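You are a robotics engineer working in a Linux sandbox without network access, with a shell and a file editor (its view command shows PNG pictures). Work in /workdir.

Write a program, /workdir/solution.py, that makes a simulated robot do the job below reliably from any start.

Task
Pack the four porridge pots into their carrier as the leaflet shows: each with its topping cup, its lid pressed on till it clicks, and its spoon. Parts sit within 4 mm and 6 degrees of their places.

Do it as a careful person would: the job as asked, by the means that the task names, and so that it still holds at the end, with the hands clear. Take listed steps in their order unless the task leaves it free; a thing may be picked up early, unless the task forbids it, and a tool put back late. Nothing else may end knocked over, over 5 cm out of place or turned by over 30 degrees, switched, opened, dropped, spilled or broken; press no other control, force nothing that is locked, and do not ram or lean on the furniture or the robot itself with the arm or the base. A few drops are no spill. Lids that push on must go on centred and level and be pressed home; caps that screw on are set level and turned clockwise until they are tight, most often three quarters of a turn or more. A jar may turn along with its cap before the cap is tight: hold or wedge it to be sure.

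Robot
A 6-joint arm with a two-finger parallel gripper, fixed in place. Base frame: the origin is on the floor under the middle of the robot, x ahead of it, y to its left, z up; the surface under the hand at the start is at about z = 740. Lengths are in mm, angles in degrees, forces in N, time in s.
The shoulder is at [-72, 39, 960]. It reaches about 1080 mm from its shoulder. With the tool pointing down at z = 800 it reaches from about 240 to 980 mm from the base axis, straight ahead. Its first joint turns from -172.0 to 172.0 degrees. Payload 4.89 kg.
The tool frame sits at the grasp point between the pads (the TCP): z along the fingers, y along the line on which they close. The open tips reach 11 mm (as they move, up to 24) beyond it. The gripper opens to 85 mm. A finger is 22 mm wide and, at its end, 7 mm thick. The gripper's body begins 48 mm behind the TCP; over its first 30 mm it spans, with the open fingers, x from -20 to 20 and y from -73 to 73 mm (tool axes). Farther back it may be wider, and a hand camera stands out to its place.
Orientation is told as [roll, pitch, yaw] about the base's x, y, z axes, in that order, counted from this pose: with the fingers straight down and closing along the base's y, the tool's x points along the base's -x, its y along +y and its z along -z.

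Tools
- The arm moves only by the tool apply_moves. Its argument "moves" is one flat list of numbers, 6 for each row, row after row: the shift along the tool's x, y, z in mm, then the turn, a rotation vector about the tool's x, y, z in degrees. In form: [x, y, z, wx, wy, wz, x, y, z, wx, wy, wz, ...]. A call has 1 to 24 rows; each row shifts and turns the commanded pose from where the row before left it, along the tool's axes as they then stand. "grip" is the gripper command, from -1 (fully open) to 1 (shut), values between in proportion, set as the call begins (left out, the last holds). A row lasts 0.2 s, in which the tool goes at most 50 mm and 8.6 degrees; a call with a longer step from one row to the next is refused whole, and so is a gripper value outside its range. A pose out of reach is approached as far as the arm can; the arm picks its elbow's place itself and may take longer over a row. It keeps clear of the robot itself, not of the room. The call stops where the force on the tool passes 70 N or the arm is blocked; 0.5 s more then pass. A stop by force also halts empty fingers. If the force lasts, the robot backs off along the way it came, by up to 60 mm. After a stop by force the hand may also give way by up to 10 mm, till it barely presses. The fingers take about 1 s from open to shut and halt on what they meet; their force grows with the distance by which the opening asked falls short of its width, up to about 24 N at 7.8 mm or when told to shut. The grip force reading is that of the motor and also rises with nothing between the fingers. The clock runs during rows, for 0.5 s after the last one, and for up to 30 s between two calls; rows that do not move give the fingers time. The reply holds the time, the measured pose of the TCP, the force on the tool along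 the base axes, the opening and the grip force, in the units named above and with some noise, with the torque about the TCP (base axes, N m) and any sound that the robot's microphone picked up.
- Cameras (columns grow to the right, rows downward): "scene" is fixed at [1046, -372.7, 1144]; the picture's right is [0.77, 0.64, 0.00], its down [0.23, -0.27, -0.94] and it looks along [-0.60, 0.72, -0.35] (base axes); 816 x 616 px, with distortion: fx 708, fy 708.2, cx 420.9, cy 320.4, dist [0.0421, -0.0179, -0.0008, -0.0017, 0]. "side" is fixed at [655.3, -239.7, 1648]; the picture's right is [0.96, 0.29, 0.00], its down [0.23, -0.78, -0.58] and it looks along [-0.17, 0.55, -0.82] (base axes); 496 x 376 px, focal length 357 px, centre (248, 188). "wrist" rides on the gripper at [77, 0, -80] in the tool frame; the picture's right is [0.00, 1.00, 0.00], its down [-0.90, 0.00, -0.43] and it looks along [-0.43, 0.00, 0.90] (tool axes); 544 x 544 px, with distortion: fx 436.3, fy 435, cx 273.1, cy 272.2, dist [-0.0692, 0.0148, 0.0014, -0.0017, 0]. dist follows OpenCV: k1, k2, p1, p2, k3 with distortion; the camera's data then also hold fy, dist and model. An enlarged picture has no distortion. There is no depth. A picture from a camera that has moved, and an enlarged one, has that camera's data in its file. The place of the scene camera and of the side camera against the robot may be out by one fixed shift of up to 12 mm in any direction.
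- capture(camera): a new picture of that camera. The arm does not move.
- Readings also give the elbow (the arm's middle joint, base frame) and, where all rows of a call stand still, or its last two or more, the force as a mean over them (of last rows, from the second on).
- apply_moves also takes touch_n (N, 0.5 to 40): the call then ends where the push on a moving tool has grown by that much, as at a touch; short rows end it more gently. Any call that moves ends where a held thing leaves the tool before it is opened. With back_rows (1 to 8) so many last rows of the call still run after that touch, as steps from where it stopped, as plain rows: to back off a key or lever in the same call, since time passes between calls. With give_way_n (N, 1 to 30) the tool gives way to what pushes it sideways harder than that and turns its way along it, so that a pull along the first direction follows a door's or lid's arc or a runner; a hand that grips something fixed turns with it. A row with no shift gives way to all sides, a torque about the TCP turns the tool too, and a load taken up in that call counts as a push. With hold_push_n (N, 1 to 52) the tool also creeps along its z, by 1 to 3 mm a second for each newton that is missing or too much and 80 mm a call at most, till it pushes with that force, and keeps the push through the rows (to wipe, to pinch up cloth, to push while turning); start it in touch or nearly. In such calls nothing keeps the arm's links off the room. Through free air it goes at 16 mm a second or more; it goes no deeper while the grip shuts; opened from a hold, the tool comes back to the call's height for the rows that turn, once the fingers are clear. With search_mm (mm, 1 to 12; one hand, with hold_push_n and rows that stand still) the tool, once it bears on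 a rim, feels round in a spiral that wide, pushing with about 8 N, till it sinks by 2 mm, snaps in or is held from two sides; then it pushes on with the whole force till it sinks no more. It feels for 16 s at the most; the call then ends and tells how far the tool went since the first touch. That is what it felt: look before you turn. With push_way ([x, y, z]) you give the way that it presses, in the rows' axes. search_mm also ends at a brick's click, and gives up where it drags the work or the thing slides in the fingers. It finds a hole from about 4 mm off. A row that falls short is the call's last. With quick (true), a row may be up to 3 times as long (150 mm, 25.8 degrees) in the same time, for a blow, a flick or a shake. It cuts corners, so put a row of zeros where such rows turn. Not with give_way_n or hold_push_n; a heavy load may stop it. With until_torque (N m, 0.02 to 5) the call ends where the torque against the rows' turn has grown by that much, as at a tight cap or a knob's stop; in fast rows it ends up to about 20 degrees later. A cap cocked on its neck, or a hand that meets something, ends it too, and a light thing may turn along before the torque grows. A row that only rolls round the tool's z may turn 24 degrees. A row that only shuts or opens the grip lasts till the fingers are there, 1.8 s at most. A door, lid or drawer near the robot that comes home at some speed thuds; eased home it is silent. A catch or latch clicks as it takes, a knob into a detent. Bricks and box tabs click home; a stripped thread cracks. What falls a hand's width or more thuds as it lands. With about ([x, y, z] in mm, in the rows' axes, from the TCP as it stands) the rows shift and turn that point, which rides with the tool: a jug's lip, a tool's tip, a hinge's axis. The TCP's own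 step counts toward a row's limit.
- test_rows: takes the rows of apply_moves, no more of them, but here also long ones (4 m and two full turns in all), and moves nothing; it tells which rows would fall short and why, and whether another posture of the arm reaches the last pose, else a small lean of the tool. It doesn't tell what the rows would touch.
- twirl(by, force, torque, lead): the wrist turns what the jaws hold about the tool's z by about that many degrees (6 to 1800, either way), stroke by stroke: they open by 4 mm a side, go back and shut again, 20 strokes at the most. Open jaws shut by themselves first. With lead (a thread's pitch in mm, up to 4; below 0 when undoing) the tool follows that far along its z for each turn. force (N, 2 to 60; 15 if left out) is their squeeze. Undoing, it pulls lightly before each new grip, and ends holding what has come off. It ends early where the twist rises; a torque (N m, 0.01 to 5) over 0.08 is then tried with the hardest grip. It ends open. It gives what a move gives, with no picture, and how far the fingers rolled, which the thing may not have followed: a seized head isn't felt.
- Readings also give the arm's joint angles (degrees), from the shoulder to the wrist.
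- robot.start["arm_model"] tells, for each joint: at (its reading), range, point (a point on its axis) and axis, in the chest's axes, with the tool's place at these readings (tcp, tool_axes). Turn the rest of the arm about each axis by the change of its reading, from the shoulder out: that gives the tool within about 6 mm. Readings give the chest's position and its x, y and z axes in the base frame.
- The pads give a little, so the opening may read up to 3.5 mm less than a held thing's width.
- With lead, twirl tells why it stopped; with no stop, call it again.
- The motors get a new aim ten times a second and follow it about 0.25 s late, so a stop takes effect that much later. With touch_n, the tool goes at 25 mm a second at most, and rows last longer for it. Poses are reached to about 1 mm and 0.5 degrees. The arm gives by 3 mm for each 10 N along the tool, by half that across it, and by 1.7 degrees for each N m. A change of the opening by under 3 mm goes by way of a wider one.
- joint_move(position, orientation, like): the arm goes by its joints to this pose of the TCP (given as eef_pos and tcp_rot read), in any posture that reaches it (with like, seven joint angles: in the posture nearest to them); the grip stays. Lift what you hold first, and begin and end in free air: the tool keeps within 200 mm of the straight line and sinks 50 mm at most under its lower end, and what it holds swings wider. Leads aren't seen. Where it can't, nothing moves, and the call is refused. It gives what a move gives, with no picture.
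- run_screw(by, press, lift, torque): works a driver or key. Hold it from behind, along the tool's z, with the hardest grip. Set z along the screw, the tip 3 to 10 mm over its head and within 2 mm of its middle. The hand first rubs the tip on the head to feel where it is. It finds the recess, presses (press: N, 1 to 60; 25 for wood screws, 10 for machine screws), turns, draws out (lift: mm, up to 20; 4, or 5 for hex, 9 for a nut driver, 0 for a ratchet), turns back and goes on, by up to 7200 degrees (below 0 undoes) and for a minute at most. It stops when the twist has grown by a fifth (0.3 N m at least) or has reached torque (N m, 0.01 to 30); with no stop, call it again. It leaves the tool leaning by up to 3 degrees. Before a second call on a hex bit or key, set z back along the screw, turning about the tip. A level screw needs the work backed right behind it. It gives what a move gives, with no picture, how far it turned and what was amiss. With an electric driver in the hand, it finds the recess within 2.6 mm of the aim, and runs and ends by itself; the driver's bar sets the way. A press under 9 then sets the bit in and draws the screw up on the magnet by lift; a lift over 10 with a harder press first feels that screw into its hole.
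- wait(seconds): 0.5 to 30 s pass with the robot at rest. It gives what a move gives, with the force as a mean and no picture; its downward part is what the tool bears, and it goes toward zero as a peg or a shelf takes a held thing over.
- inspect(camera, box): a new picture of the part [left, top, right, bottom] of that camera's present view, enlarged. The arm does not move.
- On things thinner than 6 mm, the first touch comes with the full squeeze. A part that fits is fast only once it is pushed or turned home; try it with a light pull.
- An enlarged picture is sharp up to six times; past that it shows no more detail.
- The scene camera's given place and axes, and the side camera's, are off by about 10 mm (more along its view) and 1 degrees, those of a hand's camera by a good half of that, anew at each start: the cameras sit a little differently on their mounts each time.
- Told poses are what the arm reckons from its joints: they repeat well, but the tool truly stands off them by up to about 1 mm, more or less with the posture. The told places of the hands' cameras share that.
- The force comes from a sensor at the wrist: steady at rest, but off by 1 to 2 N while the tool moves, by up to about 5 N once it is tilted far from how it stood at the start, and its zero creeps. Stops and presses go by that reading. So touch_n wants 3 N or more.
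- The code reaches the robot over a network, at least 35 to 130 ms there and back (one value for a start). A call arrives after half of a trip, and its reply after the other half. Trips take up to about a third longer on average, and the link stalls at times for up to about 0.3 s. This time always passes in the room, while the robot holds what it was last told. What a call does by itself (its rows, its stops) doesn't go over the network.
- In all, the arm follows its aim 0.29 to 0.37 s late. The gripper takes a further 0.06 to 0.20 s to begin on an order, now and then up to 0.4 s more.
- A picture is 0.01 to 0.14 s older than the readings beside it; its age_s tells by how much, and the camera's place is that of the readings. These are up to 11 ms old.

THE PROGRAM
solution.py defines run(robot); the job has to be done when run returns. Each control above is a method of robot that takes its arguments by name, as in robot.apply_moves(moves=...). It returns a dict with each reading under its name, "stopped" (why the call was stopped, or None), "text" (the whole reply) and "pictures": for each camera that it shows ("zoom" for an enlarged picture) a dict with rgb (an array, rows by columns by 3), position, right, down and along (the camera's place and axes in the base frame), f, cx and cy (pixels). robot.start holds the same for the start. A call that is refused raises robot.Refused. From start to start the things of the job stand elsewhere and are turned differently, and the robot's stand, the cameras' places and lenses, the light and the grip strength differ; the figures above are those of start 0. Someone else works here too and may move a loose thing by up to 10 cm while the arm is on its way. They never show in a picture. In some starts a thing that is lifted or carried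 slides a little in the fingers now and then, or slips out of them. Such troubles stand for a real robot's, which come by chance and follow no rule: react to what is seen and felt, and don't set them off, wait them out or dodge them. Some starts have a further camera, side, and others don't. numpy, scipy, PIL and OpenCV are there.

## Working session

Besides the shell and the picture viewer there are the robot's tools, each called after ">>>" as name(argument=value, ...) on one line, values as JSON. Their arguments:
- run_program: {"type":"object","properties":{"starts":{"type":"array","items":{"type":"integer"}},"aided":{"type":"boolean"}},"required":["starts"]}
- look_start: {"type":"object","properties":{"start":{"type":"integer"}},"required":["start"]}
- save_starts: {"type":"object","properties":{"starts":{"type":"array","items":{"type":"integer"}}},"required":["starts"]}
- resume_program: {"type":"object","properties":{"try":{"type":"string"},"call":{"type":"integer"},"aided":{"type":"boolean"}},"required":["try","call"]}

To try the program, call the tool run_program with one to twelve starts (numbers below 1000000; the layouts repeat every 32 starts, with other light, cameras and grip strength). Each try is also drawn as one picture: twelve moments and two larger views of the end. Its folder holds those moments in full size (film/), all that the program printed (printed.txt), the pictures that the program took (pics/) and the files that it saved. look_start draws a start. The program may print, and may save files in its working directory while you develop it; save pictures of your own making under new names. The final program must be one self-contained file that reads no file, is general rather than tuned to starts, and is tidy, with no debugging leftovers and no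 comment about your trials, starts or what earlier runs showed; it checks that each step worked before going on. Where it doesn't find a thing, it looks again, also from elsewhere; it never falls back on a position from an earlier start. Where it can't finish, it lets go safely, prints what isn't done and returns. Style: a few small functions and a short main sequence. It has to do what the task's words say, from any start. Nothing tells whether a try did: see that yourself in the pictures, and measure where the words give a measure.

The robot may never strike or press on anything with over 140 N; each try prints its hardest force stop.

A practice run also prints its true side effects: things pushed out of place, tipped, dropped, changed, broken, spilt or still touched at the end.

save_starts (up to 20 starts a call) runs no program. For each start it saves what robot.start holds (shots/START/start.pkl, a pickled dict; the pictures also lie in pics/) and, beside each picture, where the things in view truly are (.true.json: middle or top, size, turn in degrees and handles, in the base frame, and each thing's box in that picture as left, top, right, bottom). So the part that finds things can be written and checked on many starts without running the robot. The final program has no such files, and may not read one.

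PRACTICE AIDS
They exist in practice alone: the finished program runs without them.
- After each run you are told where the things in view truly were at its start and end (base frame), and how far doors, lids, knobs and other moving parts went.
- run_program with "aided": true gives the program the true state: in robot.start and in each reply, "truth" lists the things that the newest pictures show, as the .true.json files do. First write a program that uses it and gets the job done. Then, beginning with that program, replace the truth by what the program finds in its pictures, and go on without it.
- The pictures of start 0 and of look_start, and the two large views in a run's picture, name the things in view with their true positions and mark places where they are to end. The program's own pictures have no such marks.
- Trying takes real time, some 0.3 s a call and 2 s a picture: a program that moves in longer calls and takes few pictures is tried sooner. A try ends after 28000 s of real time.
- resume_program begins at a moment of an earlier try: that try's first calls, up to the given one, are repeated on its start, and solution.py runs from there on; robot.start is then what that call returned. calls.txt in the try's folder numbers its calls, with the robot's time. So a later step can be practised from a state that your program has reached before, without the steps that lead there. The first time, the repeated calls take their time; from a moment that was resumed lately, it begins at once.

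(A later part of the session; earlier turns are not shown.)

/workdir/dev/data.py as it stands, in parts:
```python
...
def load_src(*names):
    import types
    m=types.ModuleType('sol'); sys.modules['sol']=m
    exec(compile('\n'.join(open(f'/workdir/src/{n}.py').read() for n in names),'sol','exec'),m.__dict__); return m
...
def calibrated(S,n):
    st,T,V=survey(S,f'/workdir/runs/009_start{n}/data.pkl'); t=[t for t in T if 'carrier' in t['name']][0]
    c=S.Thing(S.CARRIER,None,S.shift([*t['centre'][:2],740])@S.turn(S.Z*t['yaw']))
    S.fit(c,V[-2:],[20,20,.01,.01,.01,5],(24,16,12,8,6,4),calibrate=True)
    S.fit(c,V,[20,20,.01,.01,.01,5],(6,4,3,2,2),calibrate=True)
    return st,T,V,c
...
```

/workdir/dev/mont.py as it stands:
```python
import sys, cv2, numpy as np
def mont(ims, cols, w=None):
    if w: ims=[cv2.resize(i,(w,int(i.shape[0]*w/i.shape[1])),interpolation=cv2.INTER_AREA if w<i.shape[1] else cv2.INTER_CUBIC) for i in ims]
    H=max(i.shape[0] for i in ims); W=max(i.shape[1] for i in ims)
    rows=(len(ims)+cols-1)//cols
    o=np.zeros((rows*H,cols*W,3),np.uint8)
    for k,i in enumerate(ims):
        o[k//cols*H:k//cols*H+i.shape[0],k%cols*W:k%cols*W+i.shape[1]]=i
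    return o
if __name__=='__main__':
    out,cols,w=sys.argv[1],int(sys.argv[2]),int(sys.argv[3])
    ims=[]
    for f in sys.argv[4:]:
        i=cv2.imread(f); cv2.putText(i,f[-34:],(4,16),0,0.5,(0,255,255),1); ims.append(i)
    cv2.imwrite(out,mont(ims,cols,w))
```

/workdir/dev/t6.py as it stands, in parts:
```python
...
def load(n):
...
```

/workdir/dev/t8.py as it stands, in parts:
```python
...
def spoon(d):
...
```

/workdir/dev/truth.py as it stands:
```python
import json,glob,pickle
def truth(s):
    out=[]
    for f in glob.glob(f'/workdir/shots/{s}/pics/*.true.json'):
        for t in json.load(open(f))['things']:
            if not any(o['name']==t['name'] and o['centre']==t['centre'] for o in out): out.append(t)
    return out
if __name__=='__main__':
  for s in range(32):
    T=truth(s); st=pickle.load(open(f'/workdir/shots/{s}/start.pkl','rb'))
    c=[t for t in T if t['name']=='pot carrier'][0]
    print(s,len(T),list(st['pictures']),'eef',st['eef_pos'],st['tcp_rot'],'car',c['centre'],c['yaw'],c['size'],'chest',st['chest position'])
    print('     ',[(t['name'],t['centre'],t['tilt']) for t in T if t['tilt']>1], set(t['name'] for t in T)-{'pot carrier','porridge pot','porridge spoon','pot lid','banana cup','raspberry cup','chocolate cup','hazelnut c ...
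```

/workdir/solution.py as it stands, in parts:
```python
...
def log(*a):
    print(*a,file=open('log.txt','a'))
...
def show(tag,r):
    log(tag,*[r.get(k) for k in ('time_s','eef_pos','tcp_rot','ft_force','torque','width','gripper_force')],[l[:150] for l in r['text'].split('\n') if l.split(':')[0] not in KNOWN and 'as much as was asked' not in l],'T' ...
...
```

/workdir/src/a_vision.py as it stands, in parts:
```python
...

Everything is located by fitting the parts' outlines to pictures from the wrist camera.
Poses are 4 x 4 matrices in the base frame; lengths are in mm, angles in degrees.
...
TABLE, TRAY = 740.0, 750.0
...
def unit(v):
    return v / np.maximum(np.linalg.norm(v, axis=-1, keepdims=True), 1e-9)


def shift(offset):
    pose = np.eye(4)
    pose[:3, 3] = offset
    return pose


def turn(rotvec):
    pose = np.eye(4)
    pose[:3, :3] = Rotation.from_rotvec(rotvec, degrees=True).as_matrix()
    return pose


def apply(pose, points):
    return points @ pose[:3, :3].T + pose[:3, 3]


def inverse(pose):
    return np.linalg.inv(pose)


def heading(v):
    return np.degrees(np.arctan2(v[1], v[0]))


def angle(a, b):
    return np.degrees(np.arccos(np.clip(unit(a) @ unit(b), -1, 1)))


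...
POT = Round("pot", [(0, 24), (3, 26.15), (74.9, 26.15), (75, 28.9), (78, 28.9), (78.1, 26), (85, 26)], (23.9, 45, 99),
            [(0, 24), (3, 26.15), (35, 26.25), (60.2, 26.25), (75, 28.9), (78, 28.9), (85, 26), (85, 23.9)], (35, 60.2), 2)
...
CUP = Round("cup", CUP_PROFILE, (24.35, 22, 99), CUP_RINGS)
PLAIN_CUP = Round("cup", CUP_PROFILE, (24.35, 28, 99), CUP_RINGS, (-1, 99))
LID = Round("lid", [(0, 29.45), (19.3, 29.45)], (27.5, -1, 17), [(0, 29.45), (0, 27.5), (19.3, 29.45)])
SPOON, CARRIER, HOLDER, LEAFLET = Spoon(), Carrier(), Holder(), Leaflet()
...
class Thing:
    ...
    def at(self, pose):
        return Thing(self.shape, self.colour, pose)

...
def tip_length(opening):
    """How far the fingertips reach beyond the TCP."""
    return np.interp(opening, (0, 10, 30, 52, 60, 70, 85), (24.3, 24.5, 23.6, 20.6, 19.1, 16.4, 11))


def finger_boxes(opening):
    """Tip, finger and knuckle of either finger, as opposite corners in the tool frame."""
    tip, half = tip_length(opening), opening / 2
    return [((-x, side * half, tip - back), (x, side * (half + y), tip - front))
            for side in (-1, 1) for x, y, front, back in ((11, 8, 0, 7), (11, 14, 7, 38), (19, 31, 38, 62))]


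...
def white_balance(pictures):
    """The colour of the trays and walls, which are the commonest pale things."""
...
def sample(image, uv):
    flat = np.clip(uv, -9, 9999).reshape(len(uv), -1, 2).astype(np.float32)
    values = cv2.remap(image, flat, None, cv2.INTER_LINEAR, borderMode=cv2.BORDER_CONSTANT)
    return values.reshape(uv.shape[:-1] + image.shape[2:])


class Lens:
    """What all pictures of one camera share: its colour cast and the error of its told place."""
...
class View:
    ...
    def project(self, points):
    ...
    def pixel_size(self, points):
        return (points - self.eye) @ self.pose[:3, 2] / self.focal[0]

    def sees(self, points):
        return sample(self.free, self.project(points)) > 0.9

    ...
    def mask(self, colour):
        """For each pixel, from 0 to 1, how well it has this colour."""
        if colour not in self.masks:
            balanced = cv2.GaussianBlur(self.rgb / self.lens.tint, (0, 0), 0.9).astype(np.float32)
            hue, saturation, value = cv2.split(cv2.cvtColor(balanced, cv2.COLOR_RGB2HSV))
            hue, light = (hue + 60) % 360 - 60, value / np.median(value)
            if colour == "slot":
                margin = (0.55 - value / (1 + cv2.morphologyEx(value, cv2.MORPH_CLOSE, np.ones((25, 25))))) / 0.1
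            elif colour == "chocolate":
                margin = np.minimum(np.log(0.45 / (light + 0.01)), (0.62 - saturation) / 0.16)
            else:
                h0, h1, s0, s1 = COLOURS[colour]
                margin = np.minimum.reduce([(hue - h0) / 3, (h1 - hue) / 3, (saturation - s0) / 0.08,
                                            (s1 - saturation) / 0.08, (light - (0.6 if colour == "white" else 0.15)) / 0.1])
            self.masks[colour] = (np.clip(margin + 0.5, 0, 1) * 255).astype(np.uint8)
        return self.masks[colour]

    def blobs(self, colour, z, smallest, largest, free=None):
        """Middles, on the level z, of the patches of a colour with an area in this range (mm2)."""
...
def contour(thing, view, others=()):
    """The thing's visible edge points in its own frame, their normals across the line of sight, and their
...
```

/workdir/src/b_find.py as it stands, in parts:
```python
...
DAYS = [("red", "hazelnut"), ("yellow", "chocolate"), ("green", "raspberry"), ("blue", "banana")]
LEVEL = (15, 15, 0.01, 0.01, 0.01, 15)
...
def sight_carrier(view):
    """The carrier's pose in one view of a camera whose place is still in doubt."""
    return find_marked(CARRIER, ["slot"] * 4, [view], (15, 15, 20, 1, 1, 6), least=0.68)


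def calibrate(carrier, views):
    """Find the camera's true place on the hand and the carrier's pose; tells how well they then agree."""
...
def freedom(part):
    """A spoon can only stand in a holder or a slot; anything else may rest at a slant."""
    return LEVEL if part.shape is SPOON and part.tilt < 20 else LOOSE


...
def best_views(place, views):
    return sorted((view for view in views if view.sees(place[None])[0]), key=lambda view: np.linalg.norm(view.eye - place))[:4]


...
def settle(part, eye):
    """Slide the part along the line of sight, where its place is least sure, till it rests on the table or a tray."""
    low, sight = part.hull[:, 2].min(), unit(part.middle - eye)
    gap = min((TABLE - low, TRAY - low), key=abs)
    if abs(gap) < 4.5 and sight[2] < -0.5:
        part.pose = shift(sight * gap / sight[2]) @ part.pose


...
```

```bash
cd /workdir && sed -i 's|np.log(0.45 / (light + 0.01)), (0.62|np.log(0.38 / (light + 0.01)) / 0.7, (0.62|' src/a_vision.py && cat > src/c_plan.py <<'E'

# ---------------------------------------------------------------- reach and room

BASE = np.array([60.0, 0.0, 960.0])
DOWN = turn(Y * 180)
CELL, SPAN = 2.0, 1300.0
MARGINS = np.array([0, 2, 4, 8, 14, 22, 34, 48, 62, 76])
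ROOMY = 14


def posture(hands):
    """For tool poses: the first and last joints' angles, the arm's stretch, and the middles of the wrist's housings."""
    x, y, z, tcp = np.moveaxis(hands[..., :3, :], -1, 0)
    outer = tcp - 242 * z
    east, north = (outer - BASE)[..., 0], (outer - BASE)[..., 1]
    swing = np.arctan2(north, east) - np.arcsin(np.minimum(134 / np.hypot(east, north), 1))
    across = np.stack([-np.sin(swing), np.cos(swing), 0 * swing], -1)
    link = unit(np.cross(z, across))
    inner = outer - 100 * link
    roll = np.degrees(np.arctan2((link * y).sum(-1), -(link * x).sum(-1)))
    stretch = np.linalg.norm(inner - 134 * across - BASE, axis=-1)
    return np.degrees(swing), roll, stretch, np.stack([outer, inner, inner - 65 * across, inner - 130 * across], -2)


def reachable(hands, limit=808):
    _, roll, stretch, _ = posture(hands)
    return (abs(roll) < 168) & (stretch > 230) & (stretch < limit)


def hand_points(*openings):
    """Points that fill the hand at these openings, each with its radius, in the tool frame."""
    def filled(low, high, step, radius):
        axes = [np.linspace(a, b, int(abs(b - a) / step) + 2) for a, b in zip(low, high)]
        return [(*point, radius) for point in product(*axes)]
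    points = [(0, 0, z, 46) for z in (-120, -160, -200)]
    for low, high in (((-16, -69, -75), (16, 69, -52)), ((66, -14, -121), (98, 14, -80)), ((-54, -13, -116), (-34, 13, -70))):
        points += filled(low, high, 20, 8)
    for opening in openings:
        for low, high in finger_boxes(opening):
            points += filled(low, high, 15, 0)
    return np.array(points)


def cells(points):
    return ((points[..., :2] + SPAN) / CELL).round().astype(np.int32).clip(0, int(2 * SPAN / CELL) - 1)


def paint(heights, points, height):
    outline = cv2.convexHull(cells(points))
    x, y, w, h = cv2.boundingRect(outline)
    inside = cv2.fillConvexPoly(np.zeros((h, w), np.uint8), outline - (x, y), 1) > 0
    window = heights[y:y + h, x:x + w]
    window[inside] = np.maximum(window[inside], round(height))


def map_ground(views):
    """Heights of the bare room: the table, the white trays, and walls beyond all the wood that was seen."""
    ticks = np.arange(-SPAN, SPAN, 4 * CELL) + 1.5 * CELL
    grid = np.stack([*np.meshgrid(ticks, ticks), np.full((len(ticks),) * 2, TRAY)], -1)
    votes, wood = np.zeros(grid.shape[:2]), [BASE + np.array([-300, 0, 0])]
    for view in views:
        seen, uv = view.sees(grid) & (view.pixel_size(grid) > 0.2), view.project(grid)
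        votes += seen * (sample(view.mask("white"), uv) / 255 - sample(view.mask("wood"), uv) / 255)
        patch = cv2.erode((view.mask("wood") > 127).astype(np.uint8), np.ones((7, 7)))
        _, labels, stats, _ = cv2.connectedComponentsWithStats(patch)
        wide = np.r_[0, stats[1:, cv2.CC_STAT_AREA] > 8000].astype(np.float32)[labels]
        wood.append(grid[seen & (sample(wide, uv) > 0.9)])
    trays = cv2.morphologyEx((votes > 0.3).astype(np.uint8), cv2.MORPH_CLOSE, np.ones((9, 9)))
    ground = np.where(cv2.resize(trays, None, fx=4, fy=4) > 0, TRAY, TABLE).astype(np.int16)
    room = cv2.fillConvexPoly(np.zeros(ground.shape, np.uint8), cv2.convexHull(cells(np.vstack(wood))), 1)
    ground[room == 0] = 3000
    return ground


class Obstacles:
    """The highest thing within each of the margins around every spot of the table."""

    def __init__(self, ground, things):
        heights = ground.copy()
        for thing in things:
            hull = thing.hull
            for level in np.arange(hull[:, 2].max(), hull[:, 2].min(), -6):
                paint(heights, hull[hull[:, 2] > level - 7], level)
        layers = [heights]
        for k in range(1, int(MARGINS[-1] / CELL) + 1):
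            heights = cv2.dilate(heights, cv2.getStructuringElement(cv2.MORPH_CROSS if k % 2 else cv2.MORPH_RECT, (3, 3)))
            if k * CELL in MARGINS:
                layers.append(heights)
        self.layers = np.stack(layers, -1)

    def under(self, points):
        column, row = np.moveaxis(cells(points), -1, 0)
        return self.layers[row, column]

    def clearance(self, hands, points, gap=1.5):
        """For each tool pose, how far the points and the wrist keep sideways from all that they don't clear by the gap."""
        placed = np.concatenate([points[:, :3] @ hands[:, :3, :3].transpose(0, 2, 1) + hands[:, None, :3, 3], posture(hands)[3]], 1)
        radii = np.r_[points[:, 3], [60] * 4]
        free = ((placed[..., 2] - radii - gap)[..., None] > self.under(placed)).sum(-1)
        return np.minimum((np.r_[-1, MARGINS][free] - radii).min(-1), ROOMY)


def sweep(start, goal, bow=0.0):
    """Tool poses on the way to the goal, bowed toward the base. The hand turns the way its last joint allows,
    and its lean changes evenly, so that what it holds stays upright."""
    def split(hand):
        x, y, z, w = Rotation.from_matrix((hand @ DOWN)[:3, :3]).as_quat()
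        yaw, (swing, roll) = np.degrees(2 * np.arctan2(z, w)), posture(hand)[:2]
        lean = Rotation.from_matrix((turn(Z * -yaw) @ hand @ DOWN)[:3, :3]).as_rotvec(degrees=True)
        return np.r_[hand[:3, 3], lean, yaw + 360 * round((swing - roll - yaw) / 360)]
    a, b = split(start), split(goal)
    inward = unit((BASE - (a + b)[:3] / 2) * (1, 1, 0)) * bow
    count = int(max((np.linalg.norm(b[:3] - a[:3]) + 4 * bow) / 20, np.linalg.norm(b[3:] - a[3:]) / 3.5)) + 1
    steps = [(a + t * (b - a), 4 * t * (1 - t)) for t in np.linspace(0, 1, count + 1)]
    return np.array([shift(s[:3] + inward * bulge) @ turn(Z * s[6]) @ turn(s[3:6]) @ DOWN for s, bulge in steps])


def route(start, goal, obstacles, points):
    """The lowest roomy way: up, across and down, as a list of tool poses; None if there is no free one."""
    best, most = None, 1
    for rise, bow in sorted(product((0, 25, 50, 80, 120, 170, 240), (0, 80, 180)), key=sum):
        level = min(start[2, 3], goal[2, 3]) + rise
        across = sweep(*(shift(Z * max(level - end[2, 3], 0)) @ end for end in (start, goal)), bow)
        room = obstacles.clearance(across, points, 18).min() if reachable(across[1:], 812).all() else -1
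        if room > most:
            best, most = across, room
        if room >= ROOMY:
            break
    return None if best is None else [*sweep(start, best[0])[2::2], best[0], *best[::2], best[-1], *sweep(best[-1], goal)[::2], goal]


# ---------------------------------------------------------------- grasps

APPROACH = 80


@dataclass
class Grasp:
    """A way to hold a part: the tool's pose in the part's frame, the width held, the opening
    around the part, and a cost for being less sure than others."""
    tool: np.ndarray
    width: float
    opening: float
    cost: float


def grasps(shape):
    def family(height, beyond, width, opening, leans, cost=0, spins=(0,)):
        return [Grasp(shift(Z * height) @ turn(Z * spin) @ turn(Y * lean) @ DOWN @ shift(Z * (beyond - tip_length(width))),
                      width, opening, cost + abs(lean) / 2) for lean in leans for spin in spins]
    slight = (0, -12, 12, -24, 24, -35, 35)
    if shape is POT:
        return (family(76.5, 15, 57.3, 72, slight)
                + family(44, 14, 52, 72, (-45, 45, -60, 60, -90, 90, -115, 115, -130, 130), 10))
    if shape is LID:
        return family(12, 7, 58.3, 72, slight[:5]) + family(13, 3, 58.3, 72, slight, 15)
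    if shape is SPOON:
        return family(91, 10, 6.5, 28, slight[:5], spins=(0, 180))
    return family(23, 3, 52, 68, slight)


def grasp_costs(shape, pose, obstacles, current, placing):
    """For each grasp of the shape at this pose: the least cost, and the tool pose that has it."""
    spins = np.array([turn(Z * spin) for spin in (range(0, 360, 10) if isinstance(shape, Round) else [0])])
    found = []
    for grasp in grasps(shape):
        hands = pose @ spins @ grasp.tool
        slant = np.degrees(np.arccos(np.clip(-hands[:, 2, 2], -1, 1)))
        stations = [hands, hands @ shift(Z * -35), hands @ shift(Z * -APPROACH)]
        usable = (slant < 66) & np.all([reachable(h) for h in (*stations, shift(Z * 90) @ hands)], 0)
        costs = np.full(len(hands), np.inf)
        if usable.any():
            points = hand_points(grasp.width, grasp.width + 8 if placing else grasp.opening)
            room = np.min([obstacles.clearance(h[usable], points) for h in stations], 0)
            _, roll, stretch, _ = posture(hands[usable])
            costs[usable] = (np.where(room < 0, np.inf, 80 / (1 + np.maximum(room, 0) / 2)) + slant[usable] / 5
                             + abs(roll - posture(current)[1]) / 60 + np.maximum(abs(roll) - 140, 0) / 3
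                             + np.maximum(stretch - 780, 0) / 2)
        found.append((costs.min(), hands[costs.argmin()]))
    return found
E
cat > src/d_run.py <<'E'

# ---------------------------------------------------------------- the arm

class Setback(Exception):
    """A step didn't work out; the part is to be tried afresh."""


class Arm:
    def __init__(self, robot):
        self.robot, self.reply = robot, robot.start
        self.lens = Lens(white_balance([robot.start["pictures"]["scene"]]))
        self.load = self.grip = None

    @property
    def hand(self):
        pose = shift(self.reply["eef_pos"])
        pose[:3, :3] = Rotation.from_euler("xyz", self.reply["tcp_rot"], degrees=True).as_matrix()
        return pose @ DOWN

    @property
    def opening(self):
        return self.reply["width"]

    def follow(self, poses, **options):
        """Go through the tool poses, taking the held part along; tells whether nothing stopped the arm."""
        steps = [inverse(a) @ b for a, b in zip([self.hand, *poses], [*poses, poses[-1]])]
        rows = np.array([[*step[:3, 3], *Rotation.from_matrix(step[:3, :3]).as_rotvec(degrees=True)] for step in steps])
        rows[abs(rows) < 1e-6] = 0
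        for first in range(0, len(rows), 24):
            self.reply = self.robot.apply_moves(moves=rows[first:first + 24].ravel().tolist(), **options)
            if self.reply["stopped"]:
                break
        if self.load:
            self.load.pose = self.hand @ self.grip
        return not self.reply["stopped"]

    def glide(self, goal, step=20.0, **options):
        """Go straight to a nearby pose."""
        start = self.hand
        way, rotvec = goal[:3, 3] - start[:3, 3], Rotation.from_matrix((inverse(start) @ goal)[:3, :3]).as_rotvec(degrees=True)
        count = int(max(np.linalg.norm(way) / step, np.linalg.norm(rotvec) / 3)) + 1
        return self.follow([shift(way * t) @ start @ turn(rotvec * t) for t in np.arange(1, count + 1) / count], **options)

    def open_to(self, opening):
        self.reply = self.robot.apply_moves(moves=[0.0] * 6, grip=float(1 - 2 * opening / 85))

    def hold(self, part):
        self.load, self.grip = part, inverse(self.hand) @ part.pose

    def check_load(self):
        if self.load and self.reply["stopped"]:
            self.reply = self.robot.wait(seconds=1.0)
        if self.load and self.opening < 3:
            part, self.load = self.load, None
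            raise Setback(f"the {part} slipped out of the fingers")

    def look(self):
        return View(self.robot.capture(camera="wrist")["pictures"]["wrist"], self.lens, self.hand, self.opening)


def looking_at(place, yaw, distance):
    """The downward tool pose from which the camera has the place in the middle of its picture."""
    return shift(place) @ turn(Z * yaw) @ DOWN @ shift(-np.array([77, 0, -80]) - distance * np.array([-0.43, 0, 0.9]))


def around_base(azimuth, radius, height):
    return shift(BASE * (1, 1, 0)) @ turn(Z * azimuth) @ shift([radius, 0, height]) @ DOWN


# ---------------------------------------------------------------- the job

ABOVE_ALL = 880.0


class Job:
    def __init__(self, robot):
        self.arm, self.carrier, self.fixtures = Arm(robot), Thing(CARRIER), []
        self.ground = np.full((int(2 * SPAN / CELL),) * 2, ABOVE_ALL, np.int16)
        self.pots, self.lids, self.spoons = ([Thing(shape, day[0]) for day in DAYS] for shape in (POT, LID, SPOON))
        self.cups = [Thing(PLAIN_CUP if day[1] in ("banana", "chocolate") else CUP, day[1]) for day in DAYS]
        self.parts = self.pots + self.cups + self.lids + self.spoons
        self.packed, self.views = [], {part: [] for part in self.parts}

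    def others(self, *excluded):
        return [thing for thing in (self.carrier, *self.fixtures, *self.parts) if thing.pose is not None and thing not in excluded]

    def column(self, part):
        return self.parts[self.parts.index(part) % 4::4]

    def seat(self, part):
        """The part's pose when it is packed."""
        day = self.parts.index(part) % 4
        if part.shape is POT:
            return self.carrier.pose @ shift(CARRIER.holes[day] - Z * 20)
        if part.shape is SPOON:
            return self.carrier.pose @ shift(CARRIER.marks[day] - Z * 24)
        return self.pots[day].pose @ shift(Z * (78 if part.shape is LID else 67))

    # ------------------------------------------------------------ moving and looking

    def travel(self, goal, opening=None):
        """Go to a pose by a free way."""
        arm = self.arm
        points = hand_points(arm.opening, opening or arm.opening)
        if arm.load:
            points = np.vstack([points, np.c_[apply(arm.grip, arm.load.shape.hull), np.full(len(arm.load.shape.hull), 2)]])
        poses = route(arm.hand, goal, Obstacles(self.ground, self.others(arm.load)), points)
        if poses is None:
            raise Setback("there is no free way")
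        arm.follow(poses, **({"grip": 1 - 2 * opening / 85} if opening else {}))
        arm.check_load()
        if np.linalg.norm((arm.hand - goal)[:3, 3]) > 15:
            raise Setback("the arm was stopped on its way")

    def views_from(self, hands):
        views = []
        for hand in hands:
            try:
                self.travel(hand, None if self.arm.load else 85)
                views.append(self.arm.look())
            except Setback:
                pass
        return views

    def views_of(self, place, distance, turns=(0, -60, 60)):
        return self.views_from([looking_at(place, heading(place - BASE) + by, distance) for by in turns])

    def fan(self):
        """Views of the whole table."""
        middle = heading(self.carrier.middle - BASE)
        stations = [(by, 400) for by in (-33, -11, 11, 33)] + [(by, 690) for by in (26, 9, -9, -26)]
        side = 1 if heading(self.arm.hand[:3, 3] - BASE) < middle else -1
        return self.views_from([around_base(middle + side * by, radius, 1070) for by, radius in stations])

    # ------------------------------------------------------------ finding

    def survey(self):
        """Find the carrier, calibrate the camera on it, and find the leaflet, the trays and the parts."""
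        scene = View(self.arm.robot.start["pictures"]["scene"], self.arm.lens)
        spots = np.vstack([scene.blobs(colour, TRAY + 20, 600, 12000) for colour in ("yellow", "green")]) - BASE
        azimuths = np.sort([heading(spot) for spot in spots if 350 < np.hypot(*spot[:2]) < 1100] or [heading(self.arm.hand[:3, 3])])
        self.arm.lens = Lens(self.arm.lens.tint)
        views = []
        for by, radius in product((0, -20, 20), (560, 440, 680)):
            views += self.views_from([around_base((azimuths[0] + azimuths[-1]) / 2 + by, radius, 1070)])
            self.carrier.pose = sight_carrier(views[-1]) if views else None
            if self.carrier.pose is not None:
                break
        else:
            raise Setback("the carrier wasn't found")
        for turns in ((0, -85, 85), (-45, 45)):
            views += self.views_of(self.carrier.middle, 320, turns)
            if calibrate(self.carrier, views) > 0.75:
                break
        else:
            raise Setback("the camera couldn't be calibrated")
        views += self.fan()
        self.arm.lens.tint = white_balance([{"rgb": view.rgb} for view in views])
        for view in views:
            view.masks.clear()
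        fit(self.carrier, views, LEVEL, (4, 3, 2, 2), calibrate=True)
        leaflet = find_marked(LEAFLET, [day[0] for day in DAYS], views, least=0.5)
        self.fixtures += [Thing(LEAFLET, None, leaflet)] if leaflet is not None else []
        self.ground = map_ground(views)
        for part in self.parts:
            self.spot(part, views)
        self.fixtures += [Thing(HOLDER, None, spoon.pose) for spoon in self.spoons if spoon.pose is not None and spoon.tilt < 20]

    def spot(self, part, views):
        pose = find_part(part, views, self.others(part))
        if pose is not None:
            part.pose, self.views[part] = pose, best_views(apply(pose, part.shape.centre), views)[:3]
        return pose is not None

    def search(self, part):
        """Look for a part around where it last was, then all over the table."""
        last, part.pose = part.pose, None
        if last is not None and self.spot(part, self.views_of(np.r_[last[:2, 3], TRAY + 20], 330)):
            return
        if not self.spot(part, self.fan()):
            raise Setback(f"the {part} wasn't found")

    def examine(self, part):
        """Look at the part from where the hand is; tells how far off it was thought to be."""
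        view, before, others = self.arm.look(), part.at(part.pose), self.others(part)
        fit(part, [view, *self.views[part]], freedom(part), (14, 10, 6, 4, 3, 2), others)
        if fit(part.at(part.pose), [view], (1, 1, 1, 1, 1, 1), (4, 3), others) < 0.4:
            part.pose = before.pose
            return np.inf
        settle(part, view.eye)
        self.views[part] = [view, *self.views[part]][:4]
        return np.linalg.norm(part.hull - before.hull, axis=1).max()

    def move_carrier(self, pose):
        for part in self.packed:
            part.pose = pose @ inverse(self.carrier.pose) @ part.pose
        self.carrier.pose = pose

    def search_carrier(self):
        riders = [part.at(inverse(self.carrier.pose) @ part.pose) for part in self.packed]
        for turns in ((0,), (-60, 60), (-120, 120)):
            views = self.views_of(self.carrier.middle, 400, turns)
            pose = find_marked(CARRIER, ["slot"] * 4, views, LEVEL, riders, self.others(self.carrier, *self.packed), 0.55)
            if pose is not None:
                return self.move_carrier(pose)
        raise Setback("the carrier wasn't found")

    def sight_seat(self, part, view, reaches):
        """Measure anew where the part is to go; tells whether that place is about where it was."""
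        carrier = self.carrier.at(self.carrier.pose)
        support = fit(carrier, [view], (5, 5, 0.01, 0.01, 0.01, 2), reaches, self.others(self.carrier))
        if support > 0.55:
            self.move_carrier(carrier.pose)
        if part.shape in (POT, SPOON):
            return support > 0.55
        pot = self.column(part)[0]
        return fit(pot, [view], (2, 2, 0.01, 0.01, 0.01, 0.01), reaches, self.others(pot)) > 0.4

    def sight_load(self, view, reaches):
        """Measure how the part sits in the fingers."""
        part = self.arm.load
        spread = (1.5, 0.5, 1.5, 0.5, 3, 0.5) if part.shape is SPOON else (2, 2, 2, 2, 2, 0.01)
        support = fit(part, [view], spread, reaches, self.others(part))
        self.arm.hold(part)
        return support

    # ------------------------------------------------------------ planning

    def parking_places(self, part):
        """Free, flat spots among the things, the nearest to the part and the carrier first."""
        obstacles = Obstacles(self.ground, self.others(part))
        area = cv2.convexHull(np.array([thing.middle[:2] for thing in self.others() if thing.shape is not LEAFLET], np.float32))
        spots = np.array([(x, y, 0) for x, y in product(np.arange(-1000.0, 1000, 20), repeat=2)
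                          if cv2.pointPolygonTest(area, (x, y), False) > 0])
        heights = obstacles.under(spots)
        spots[:, 2] = heights[:, 0]
        lowest = cv2.erode(self.ground, np.ones((41, 41)))[tuple(cells(spots).T[::-1])]
        room = MARGINS[(heights <= spots[:, 2:]).sum(1) - 1] * (lowest == spots[:, 2]) * (spots[:, 2] <= TRAY)
        costs = (np.linalg.norm(spots - part.middle, axis=1) / 20 - room + abs(np.hypot(*(spots - BASE)[:, :2].T) - 620) / 8)
        chosen = []
        for spot in spots[np.argsort(costs)][room[np.argsort(costs)] >= 48]:
            if all(np.linalg.norm(spot - other) > 70 for other in chosen):
                chosen.append(spot)
        return chosen[:4]

    def goals(self, part):
        """Groups of poses to bring the part to, the best first: its seat, and places where it can be taken anew."""
        yield [self.seat(part)], True
        if part.shape is POT:
            spots = self.parking_places(part)
            yield [shift(spot) for spot in spots] if part.tilt > 8 else [], False
            yield [shift(spot + Z * 27.5) @ turn(Z * (heading(BASE - spot) + by)) @ turn(Y * 88) @ shift(-POT.centre)
                   for spot in spots for by in (0, -45, 45, -90, 90)], False

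    def plan(self, part):
        """The grasp, the tool's poses for taking the part and for putting it down, and whether that packs it."""
        ways, current = grasps(part.shape), self.arm.hand
        obstacles = Obstacles(self.ground, self.others(part))
        takes = grasp_costs(part.shape, part.pose, obstacles, current, False)
        for poses, final in self.goals(part):
            around = Obstacles(self.ground, self.others(*self.column(part)[:3] if final else [], part))
            options = [(grasp.cost + take[0] + put[0], grasp, take[1], put[1]) for pose in poses
                       for grasp, take, put in zip(ways, takes, grasp_costs(part.shape, pose, around, current, True))
                       if not final or grasp.tool[2, 2] < -0.8]
            cost, *best = min(options, key=lambda option: option[0], default=(np.inf,))
            if cost < np.inf:
                return *best, final
        raise Setback(f"the {part} can't be reached")

    # ------------------------------------------------------------ handling

    def take(self, part):
        """Grip the part and lift it; tells the pose it is meant for and whether that is its seat."""
        arm = self.arm
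        for _ in range(4):
            grasp, hand, put, final = self.plan(part)
            tool = inverse(part.pose) @ hand
            self.travel(hand @ shift(Z * -APPROACH), grasp.opening)
            error = self.examine(part)
            if error == np.inf:
                self.search(part)
            elif error < 5:
                break
        else:
            raise Setback(f"the {part} wasn't seen clearly")
        if not arm.glide(part.pose @ tool, 5, touch_n=5) or self.examine(part) > 4:
            arm.glide(arm.hand @ shift(Z * -APPROACH))
            raise Setback(f"the {part} wasn't between the fingers")
        if np.linalg.norm((part.pose @ tool - arm.hand)[:3, 3]) > 1:
            arm.glide(part.pose @ tool, 2, touch_n=5)
        arm.open_to(0)
        if abs(arm.opening - grasp.width) > 3:
            arm.open_to(grasp.opening)
            arm.glide(arm.hand @ shift(Z * -APPROACH))
            raise Setback(f"the grip on the {part} failed")
        squeezed = apply(inverse(arm.hand), apply(part.pose, Z * tool[2, 3].clip(0, part.shape.height)))[1] * (part.shape is not SPOON)
        part.pose = shift(-squeezed * arm.hand[:3, 1]) @ part.pose
        arm.hold(part)
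        self.views[part] = []
        arm.glide(shift(Z * 35) @ arm.hand, 10)
        arm.check_load()
        return put @ inverse(tool), final

    def hand_for(self, pose, above=0.0):
        """The tool's pose that brings the held part over that pose; a round part keeps its spin."""
        held = self.arm.load.pose
        if isinstance(self.arm.load.shape, Round):
            axis = np.cross(held[:3, 2], pose[:3, 2])
            pose = shift(pose[:3, 3]) @ turn(unit(axis) * angle(held[:3, 2], pose[:3, 2])) @ shift(-held[:3, 3]) @ held
        return shift(Z * above) @ pose @ inverse(self.arm.grip)

    def release(self):
        arm = self.arm
        arm.load = None
        arm.open_to(min(arm.opening + (7 if arm.opening < 20 else 11), 85))
        arm.glide(arm.hand @ shift(Z * -APPROACH), 12)

    def park(self, part, pose):
        self.travel(shift(Z * 40) @ pose @ inverse(self.arm.grip))
        self.sight_load(self.arm.look(), (10, 6, 4, 3, 2))
        self.arm.glide(self.hand_for(pose, 14), 5, touch_n=5)
        self.arm.glide(self.hand_for(pose, -14), 1.5, touch_n=3)
        self.arm.check_load()
        self.release()

    def hover(self, part, spin):
        """Bring the part over its seat, with both in sight."""
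        for _ in range(3):
            seat = self.seat(part) @ spin
            hand = shift(Z * (ABOVE_ALL - seat[2, 3])) @ seat @ inverse(self.arm.grip)
            self.travel(shift(-25 * unit(hand[:3, 0] * (1, 1, 0))) @ hand)
            view = self.arm.look()
            self.sight_load(view, (14, 10, 6, 4, 3, 2))
            if self.sight_seat(part, view, (10, 6, 4, 3, 2)):
                return
            self.search_carrier()
        raise Setback(f"the place of the {part} wasn't seen clearly")

    def insert(self, part):
        """Lower the part into its seat; tells whether it went all the way."""
        arm, depth = self.arm, {"pot": 20, "cup": 18, "lid": 17, "spoon": 24}[part.shape.name]
        arm.glide(self.hand_for(self.seat(part), ABOVE_ALL - self.seat(part)[2, 3]))
        arm.glide(self.hand_for(self.seat(part), depth + 7), 5, touch_n=5)
        for _ in range(3):
            arm.check_load()
            view = arm.look()
            self.sight_load(view, (6, 4, 3, 2))
            if not self.sight_seat(part, view, (5, 4, 3, 2)):
                return False
            arm.glide(self.hand_for(self.seat(part), depth + 3), 2, touch_n=5)
            arm.glide(self.hand_for(self.seat(part), -4), 1.5, touch_n=7)
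            arm.check_load()
            if part.pose[2, 3] - self.seat(part)[2, 3] < 4:
                return True
            arm.glide(self.hand_for(self.seat(part), depth + 5), 5)
        return False

    def seated(self, part):
        """Whether the part is seen in its seat."""
        view = self.arm.look()
        self.sight_seat(part, view, (5, 4, 3, 2))
        part.pose = self.seat(part)
        found = part.at(part.pose)
        support = fit(found, [view], (2, 2, 1, 1, 1, 2), (8, 6, 4, 3, 2), self.others(part))
        return support > 0.4 and np.linalg.norm(found.middle - part.middle) < 4

    def pack(self, part):
        if part.pose is None:
            self.search(part)
        pose, final = self.take(part)
        while not final:
            self.park(part, pose)
            pose, final = self.take(part)
        spin = inverse(self.seat(part)) @ pose
        for _ in range(3):
            self.hover(part, spin)
            if self.insert(part):
                break
        else:
            raise Setback(f"the {part} didn't go in")
        self.release()
        if not self.seated(part):
            raise Setback(f"the {part} isn't in its place")
        self.packed.append(part)


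def run(robot):
    job = Job(robot)
    job.survey()
    for part in job.parts:
        for _ in range(3):
            try:
                job.pack(part)
                break
            except Setback as setback:
                print(setback)
                if job.arm.load:
                    return
E
cat > dev/tail.py <<'E'

# ================= dev tail =================
import pickle, time, traceback, os
np.set_printoptions(suppress=True, precision=1, linewidth=200)
_log = open('log.txt', 'w', buffering=1)
_D = dict(job=None, view=None, n=0, calls=0, truth=[], quiet=0, pics=[])
def print(*a):
    _log.write('%d| ' % _D['calls'] + ' '.join(map(str, a)) + '\n')
def _flush():
    v, job = _D['view'], _D['job']
    if v is None: return
    _D['view'] = None
    im = cv2.resize(v.rgb[..., ::-1].copy(), None, fx=1.5, fy=1.5, interpolation=cv2.INTER_CUBIC)
    for t in job.others():
        if t.shape is HOLDER or not v.sees(t.hull).any() or (t.middle - v.eye) @ v.pose[:3, 2] < 20: continue
        P, N, pol = contour(t, v, job.others(t))
        if len(P):
            for (u, w), p in zip(v.project(apply(t.pose, P)), pol):
                cv2.circle(im, (int((u + .5) * 24 - 8), int((w + .5) * 24 - 8)), 13, (255, 0, 255) if p else (255, 255, 0), -1, cv2.LINE_AA, 4)
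    cv2.imwrite('o%03d.jpg' % v.n, im, [1, 80])
_KNOWN = {'time_s','eef_pos','tcp_rot','ft_force','torque','width','gripper_force','joint angles','elbow','chest position','chest axes',"joints allow a turn about the tool's z of",'mean force'}
class _Robot:
    def __init__(s, r): s.r = r; s.start = r.start; s.Refused = r.Refused
    def __getattr__(s, name):
        def call(**kw):
            if name != 'capture': _flush()
            r = getattr(s.r, name)(**kw); _D['calls'] += 1
            if 'truth' in r: _D['truth'] = r['truth']
            if name != 'capture':
                extra = [l[:130] for l in r['text'].split('\n') if l.split(':')[0] not in _KNOWN and 'as much as was asked' not in l and not l.startswith('truth')]
                if extra or 'touch_n' in kw or 'hold_push_n' in kw or len(kw.get('moves', ())) == 6:
                    print('   mv', {k: round(v, 2) for k, v in kw.items() if k != 'moves' and not isinstance(v, list)}, r['eef_pos'], 'F', r['ft_force'], 'w', r['width'], *extra)
            return r
        return call
def _true(t):
    c = [u for u in _D['truth'] if u['name'].split()[-1] == t.shape.name]
    if not c: return ''
    u = min(c, key=lambda u: np.linalg.norm(t.middle - u['centre']))
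    return 'ERR %s tilt %.0f/%d' % (t.middle - u['centre'], t.tilt, u['tilt'])
_look = Arm.look
def _l(s):
    _flush(); v = _look(s); v.n = _D['calls']; _D['view'] = v
    _D['pics'].append(dict(n=v.n, hand=v.hand, opening=v.opening, error=s.lens.error, tint=s.lens.tint, told=v.told, truth=_D['truth'],
                           things=[(str(t), t.pose) for t in _D['job'].others()]))
    return v
Arm.look = _l
_fit = fit
def fit(thing, views, *a, **k):
    b = thing.at(thing.pose); q = _fit(thing, views, *a, **k)
    if not _D['quiet']: print('   fit', thing, len(views), '%.2f' % q, 'by', thing.middle - b.middle, '%.1f' % Rotation.from_matrix((inverse(b.pose) @ thing.pose)[:3, :3]).magnitude().__mul__(57.3), _true(thing))
    return q
def _quiet(f):
    def g(*a, **k):
        _D['quiet'] += 1
        try: return f(*a, **k)
        finally: _D['quiet'] -= 1
    return g
find_part, find_marked = _quiet(find_part), _quiet(find_marked)
def _wrap(name, show):
    f = getattr(Job, name)
    def g(s, *a, **k):
        r = f(s, *a, **k); print(name, *[x for x in a if isinstance(x, Thing)], show(s, a, r)); return r
    setattr(Job, name, g)
_wrap('plan', lambda s, a, r: 'lean %.0f w %.0f slant %.0f/%.0f roll %.0f/%.0f stretch %.0f final %s' % (angle(r[0].tool[:3, 2], -Z), r[0].width, angle(r[1][:3, 2], -Z), angle(r[2][:3, 2], -Z), posture(r[1])[1], posture(r[2])[1], posture(r[1])[2], r[3]))
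_wrap('spot', lambda s, a, r: r and '%s tilt %.0f' % (a[0].middle, a[0].tilt))
_wrap('insert', lambda s, a, r: '%s off %s' % (r, (inverse(s.seat(a[0])) @ a[0].pose)[:3, 3]))
_wrap('seated', lambda s, a, r: r)
_wrap('search_carrier', lambda s, a, r: s.carrier.middle)
_wrap('survey', lambda s, a, r: 'lens %s fixtures %d' % (s.arm.lens.error[:3, 3], len(s.fixtures)))
_init = Job.__init__
def _i(s, robot): _D['job'] = s; _init(s, robot)
Job.__init__ = _i
_sb = Setback.__init__
def _s(s, *a): _sb(s, *a); print('SETBACK', *a)
Setback.__init__ = _s
_run = run
def run(robot):
    t0 = time.process_time()
    try: _run(_Robot(robot))
    except Exception: print('CRASH', traceback.format_exc())
    _flush(); job = _D['job']
    print('END packed', len(job.packed), 'cpu %.0f' % (time.process_time() - t0))
    g = np.clip((job.ground.astype(int) - 700) * 2, 0, 255).astype(np.uint8); cv2.imwrite('ground.png', g[::-2, ::2])
    pickle.dump(_D['pics'], open('looks.pkl', 'wb'))
E
cat > dev/build.sh <<'E'
#!/bin/sh
cd /workdir; cat src/a_vision.py src/b_find.py src/c_plan.py src/d_run.py > solution.py
[ "$1" = final ] || cat dev/tail.py >> solution.py
python3 -c "import ast;ast.parse(open('/workdir/solution.py').read())"; wc -l solution.py
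E
chmod +x dev/build.sh; dev/build.sh
cd dev; cat > t12.py <<'E'
from data import *
S=load_src('a_vision','b_find','c_plan','d_run'); np.set_printoptions(suppress=True,precision=0,linewidth=200)
from truth import truth
o=[]
for s in range(32):
    st=pickle.load(open(f'/workdir/shots/{s}/start.pkl','rb')); c=[t for t in truth(s) if 'carrier' in t['name']][0]
    scene=S.View(st['pictures']['scene'],S.Lens(S.white_balance([st['pictures']['scene']])))
    spots=np.vstack([scene.blobs(colour,S.TRAY+20,600,12000) for colour in('yellow','green')])-S.BASE
    az=np.sort([S.heading(p) for p in spots if 350<np.hypot(*p[:2])<1100])
    o.append((az[0]+az[-1])/2-S.heading(np.array(c['centre'])-S.BASE))
print(np.array(o))
import time
ims=[]
for n in (34,37,41,47):
    st,T,V,c=calibrated(S,n); t0=time.time(); g=S.map_ground(V); t1=time.time(); ob=S.Obstacles(g,[c,S.Thing(S.LEAFLET,None,S.find_marked(S.LEAFLET,[d[0] for d in S.DAYS],V))]); print(t1-t0,time.time()-t1)
    im=cv2.cvtColor(np.clip((ob.layers[...,0].astype(int)-720)*4,0,255).astype(np.uint8),cv2.COLOR_GRAY2BGR)
    for t in T: cv2.circle(im,tuple(S.cells(np.array(t['centre'])).tolist()),12,(0,0,255),2)
    ims.append(im[:450:-1,450:])
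cv2.imwrite('/workdir/view/a.png',mont(ims,4,480))
E
python3 t12.py
```

```text
1239 solution.py
[ -3.  -5.   7.  -1.   4.   3.   9.   7.   7.  -6.   8.   6.  -5.   4.   3.   5.   4.  10.   6.   0. -16.   6.  -7.   3. -10.   2.  -1.  -5. -10.  -4.  11.  -3.]
0.3598001003265381 0.5287740230560303
0.32843613624572754 0.5688474178314209
0.36446285247802734 0.7219970226287842
0.32425427436828613 0.7070543766021729
```

View /workdir/view/a.png

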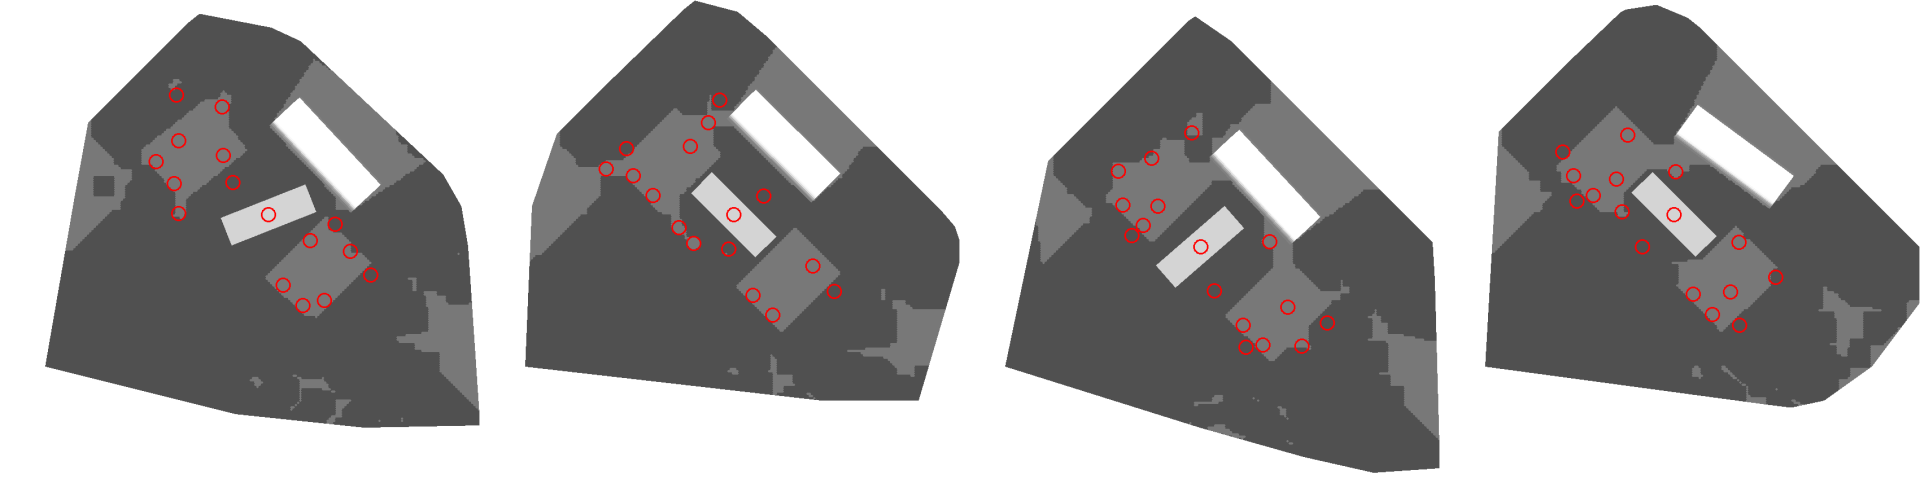

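```bash
cd /workdir && sed -i 's|\[BASE + np.array(\[-300, 0, 0\])\]|[ellipse(BASE, X * 300, Y * 300, 12)[:, :3]]|' src/c_plan.py && dev/build.sh
```

```text
1239 solution.py
```

>>> run_program(starts=[36,32], aided=true)

```text
start 36: the program ran to its end; ended at 748 s after 390 calls; force stops 0; side effects: pp spoon3 is still touched; picture: runs/011_start36/film.png
truly, at the start (base frame, mm): pot carrier middle [499.0, 467.0, 756.0], turned -45.0 degrees; porridge pot middle [74.0, 598.0, 782.0], turned -124.0 degrees; hazelnut cup middle [208.0, 651.0, 764.0], turned 52.0 degrees; porridge spoon middle [213.0, 535.0, 804.0], turned -45.0 degrees; porridge pot middle [409.0, 798.0, 782.0], turned -28.0 degrees; chocolate cup middle [664.0, 295.0, 764.0], turned 20.0 degrees; porridge spoon middle [142.0, 606.0, 804.0], turned -45.0 degrees; porridge pot middle [184.0, 782.0, 787.0], turned -128.0 degrees; raspberry cup middle [472.0, 659.0, 754.0], turned 49.0 degrees; porridge spoon middle [573.0, 159.0, 804.0], turned -45.0 degrees; porridge pot middle [349.0, 482.0, 782.0], turned 133.0 degrees; banana cup middle [383.0, 381.0, 754.0], turned 42.0 degrees; porridge spoon middle [644.0, 89.0, 804.0], turned -45.0 degrees; pot lid middle [713.0, 401.0, 756.0], turned 116.0 degrees; pot lid middle [800.0, 273.0, 760.0], turned -125.0 degrees; pot lid middle [870.0, 167.0, 750.0], turned 155.0 degrees
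truly, at the end (base frame, mm): pot carrier middle [499.0, 467.0, 756.0], turned -45.0 degrees; porridge pot middle [426.0, 560.0, 796.0], turned -129.0 degrees; hazelnut cup middle [426.0, 561.0, 834.0], turned 7.0 degrees; porridge spoon middle [392.0, 525.0, 803.0], turned -45.0 degrees; porridge pot middle [481.0, 506.0, 796.0], turned 48.0 degrees; chocolate cup middle [482.0, 506.0, 834.0], turned 45.0 degrees; porridge spoon middle [446.0, 468.0, 803.0], turned -44.0 degrees; porridge pot middle [536.0, 449.0, 796.0], turned -172.0 degrees; raspberry cup middle [537.0, 449.0, 834.0], turned 34.0 degrees; porridge spoon middle [500.0, 412.0, 803.0], turned -45.0 degrees; porridge pot middle [592.0, 396.0, 796.0], turned 109.0 degrees; banana cup middle [592.0, 396.0, 834.0], turned 27.0 degrees; porridge spoon middle [556.0, 359.0, 834.0], turned -45.0 degrees; pot lid middle [426.0, 560.0, 841.0], turned 160.0 degrees; pot lid middle [481.0, 506.0, 841.0], turned -100.0 degrees; pot lid middle [536.0, 449.0, 841.0], turned 121.0 degrees

start 32: the program ran to its end; ended at 635 s after 320 calls; force stops 0; side effects: pp spoon3 is still touched; picture: runs/011_start32/film.png
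truly, at the start (base frame, mm): pot carrier middle [468.0, 471.0, 756.0], turned -141.0 degrees; porridge pot middle [411.0, 818.0, 782.0], turned -1.0 degrees; hazelnut cup middle [193.0, 484.0, 754.0], turned -139.0 degrees; porridge spoon middle [252.0, 517.0, 804.0], turned -46.0 degrees; porridge pot middle [283.0, 821.0, 782.0], turned -155.0 degrees; chocolate cup middle [619.0, 330.0, 754.0], turned -138.0 degrees; porridge spoon middle [183.0, 589.0, 804.0], turned -46.0 degrees; porridge pot middle [179.0, 673.0, 792.0], turned -141.0 degrees; raspberry cup middle [105.0, 566.0, 754.0], turned -164.0 degrees; porridge spoon middle [606.0, 143.0, 804.0], turned -48.0 degrees; porridge pot middle [359.0, 661.0, 792.0], turned -136.0 degrees; banana cup middle [449.0, 243.0, 754.0], turned -139.0 degrees; porridge spoon middle [672.0, 68.0, 804.0], turned -48.0 degrees; pot lid middle [577.0, 248.0, 750.0], turned 70.0 degrees; pot lid middle [779.0, 42.0, 756.0], turned -120.0 degrees; pot lid middle [777.0, 250.0, 760.0], turned 55.0 degrees
truly, at the end (base frame, mm): pot carrier middle [468.0, 471.0, 756.0], turned -141.0 degrees; porridge pot middle [569.0, 533.0, 796.0], turned -22.0 degrees; hazelnut cup middle [569.0, 534.0, 834.0], turned 150.0 degrees; porridge spoon middle [535.0, 573.0, 803.0], turned -140.0 degrees; porridge pot middle [509.0, 484.0, 796.0], turned 174.0 degrees; chocolate cup middle [509.0, 484.0, 834.0], turned -150.0 degrees; porridge spoon middle [475.0, 523.0, 803.0], turned -141.0 degrees; porridge pot middle [447.0, 434.0, 796.0], turned -172.0 degrees; raspberry cup middle [447.0, 434.0, 834.0], turned 135.0 degrees; porridge spoon middle [413.0, 475.0, 803.0], turned -141.0 degrees; porridge pot middle [386.0, 387.0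, 796.0], turned -157.0 degrees; banana cup middle [386.0, 387.0, 834.0], turned -120.0 degrees; porridge spoon middle [354.0, 426.0, 834.0], turned -140.0 degrees; pot lid middle [569.0, 533.0, 841.0], turned 19.0 degrees; pot lid middle [509.0, 484.0, 841.0], turned 8.0 degrees; pot lid middle [447.0, 434.0, 841.0], turned 74.0 degrees
```

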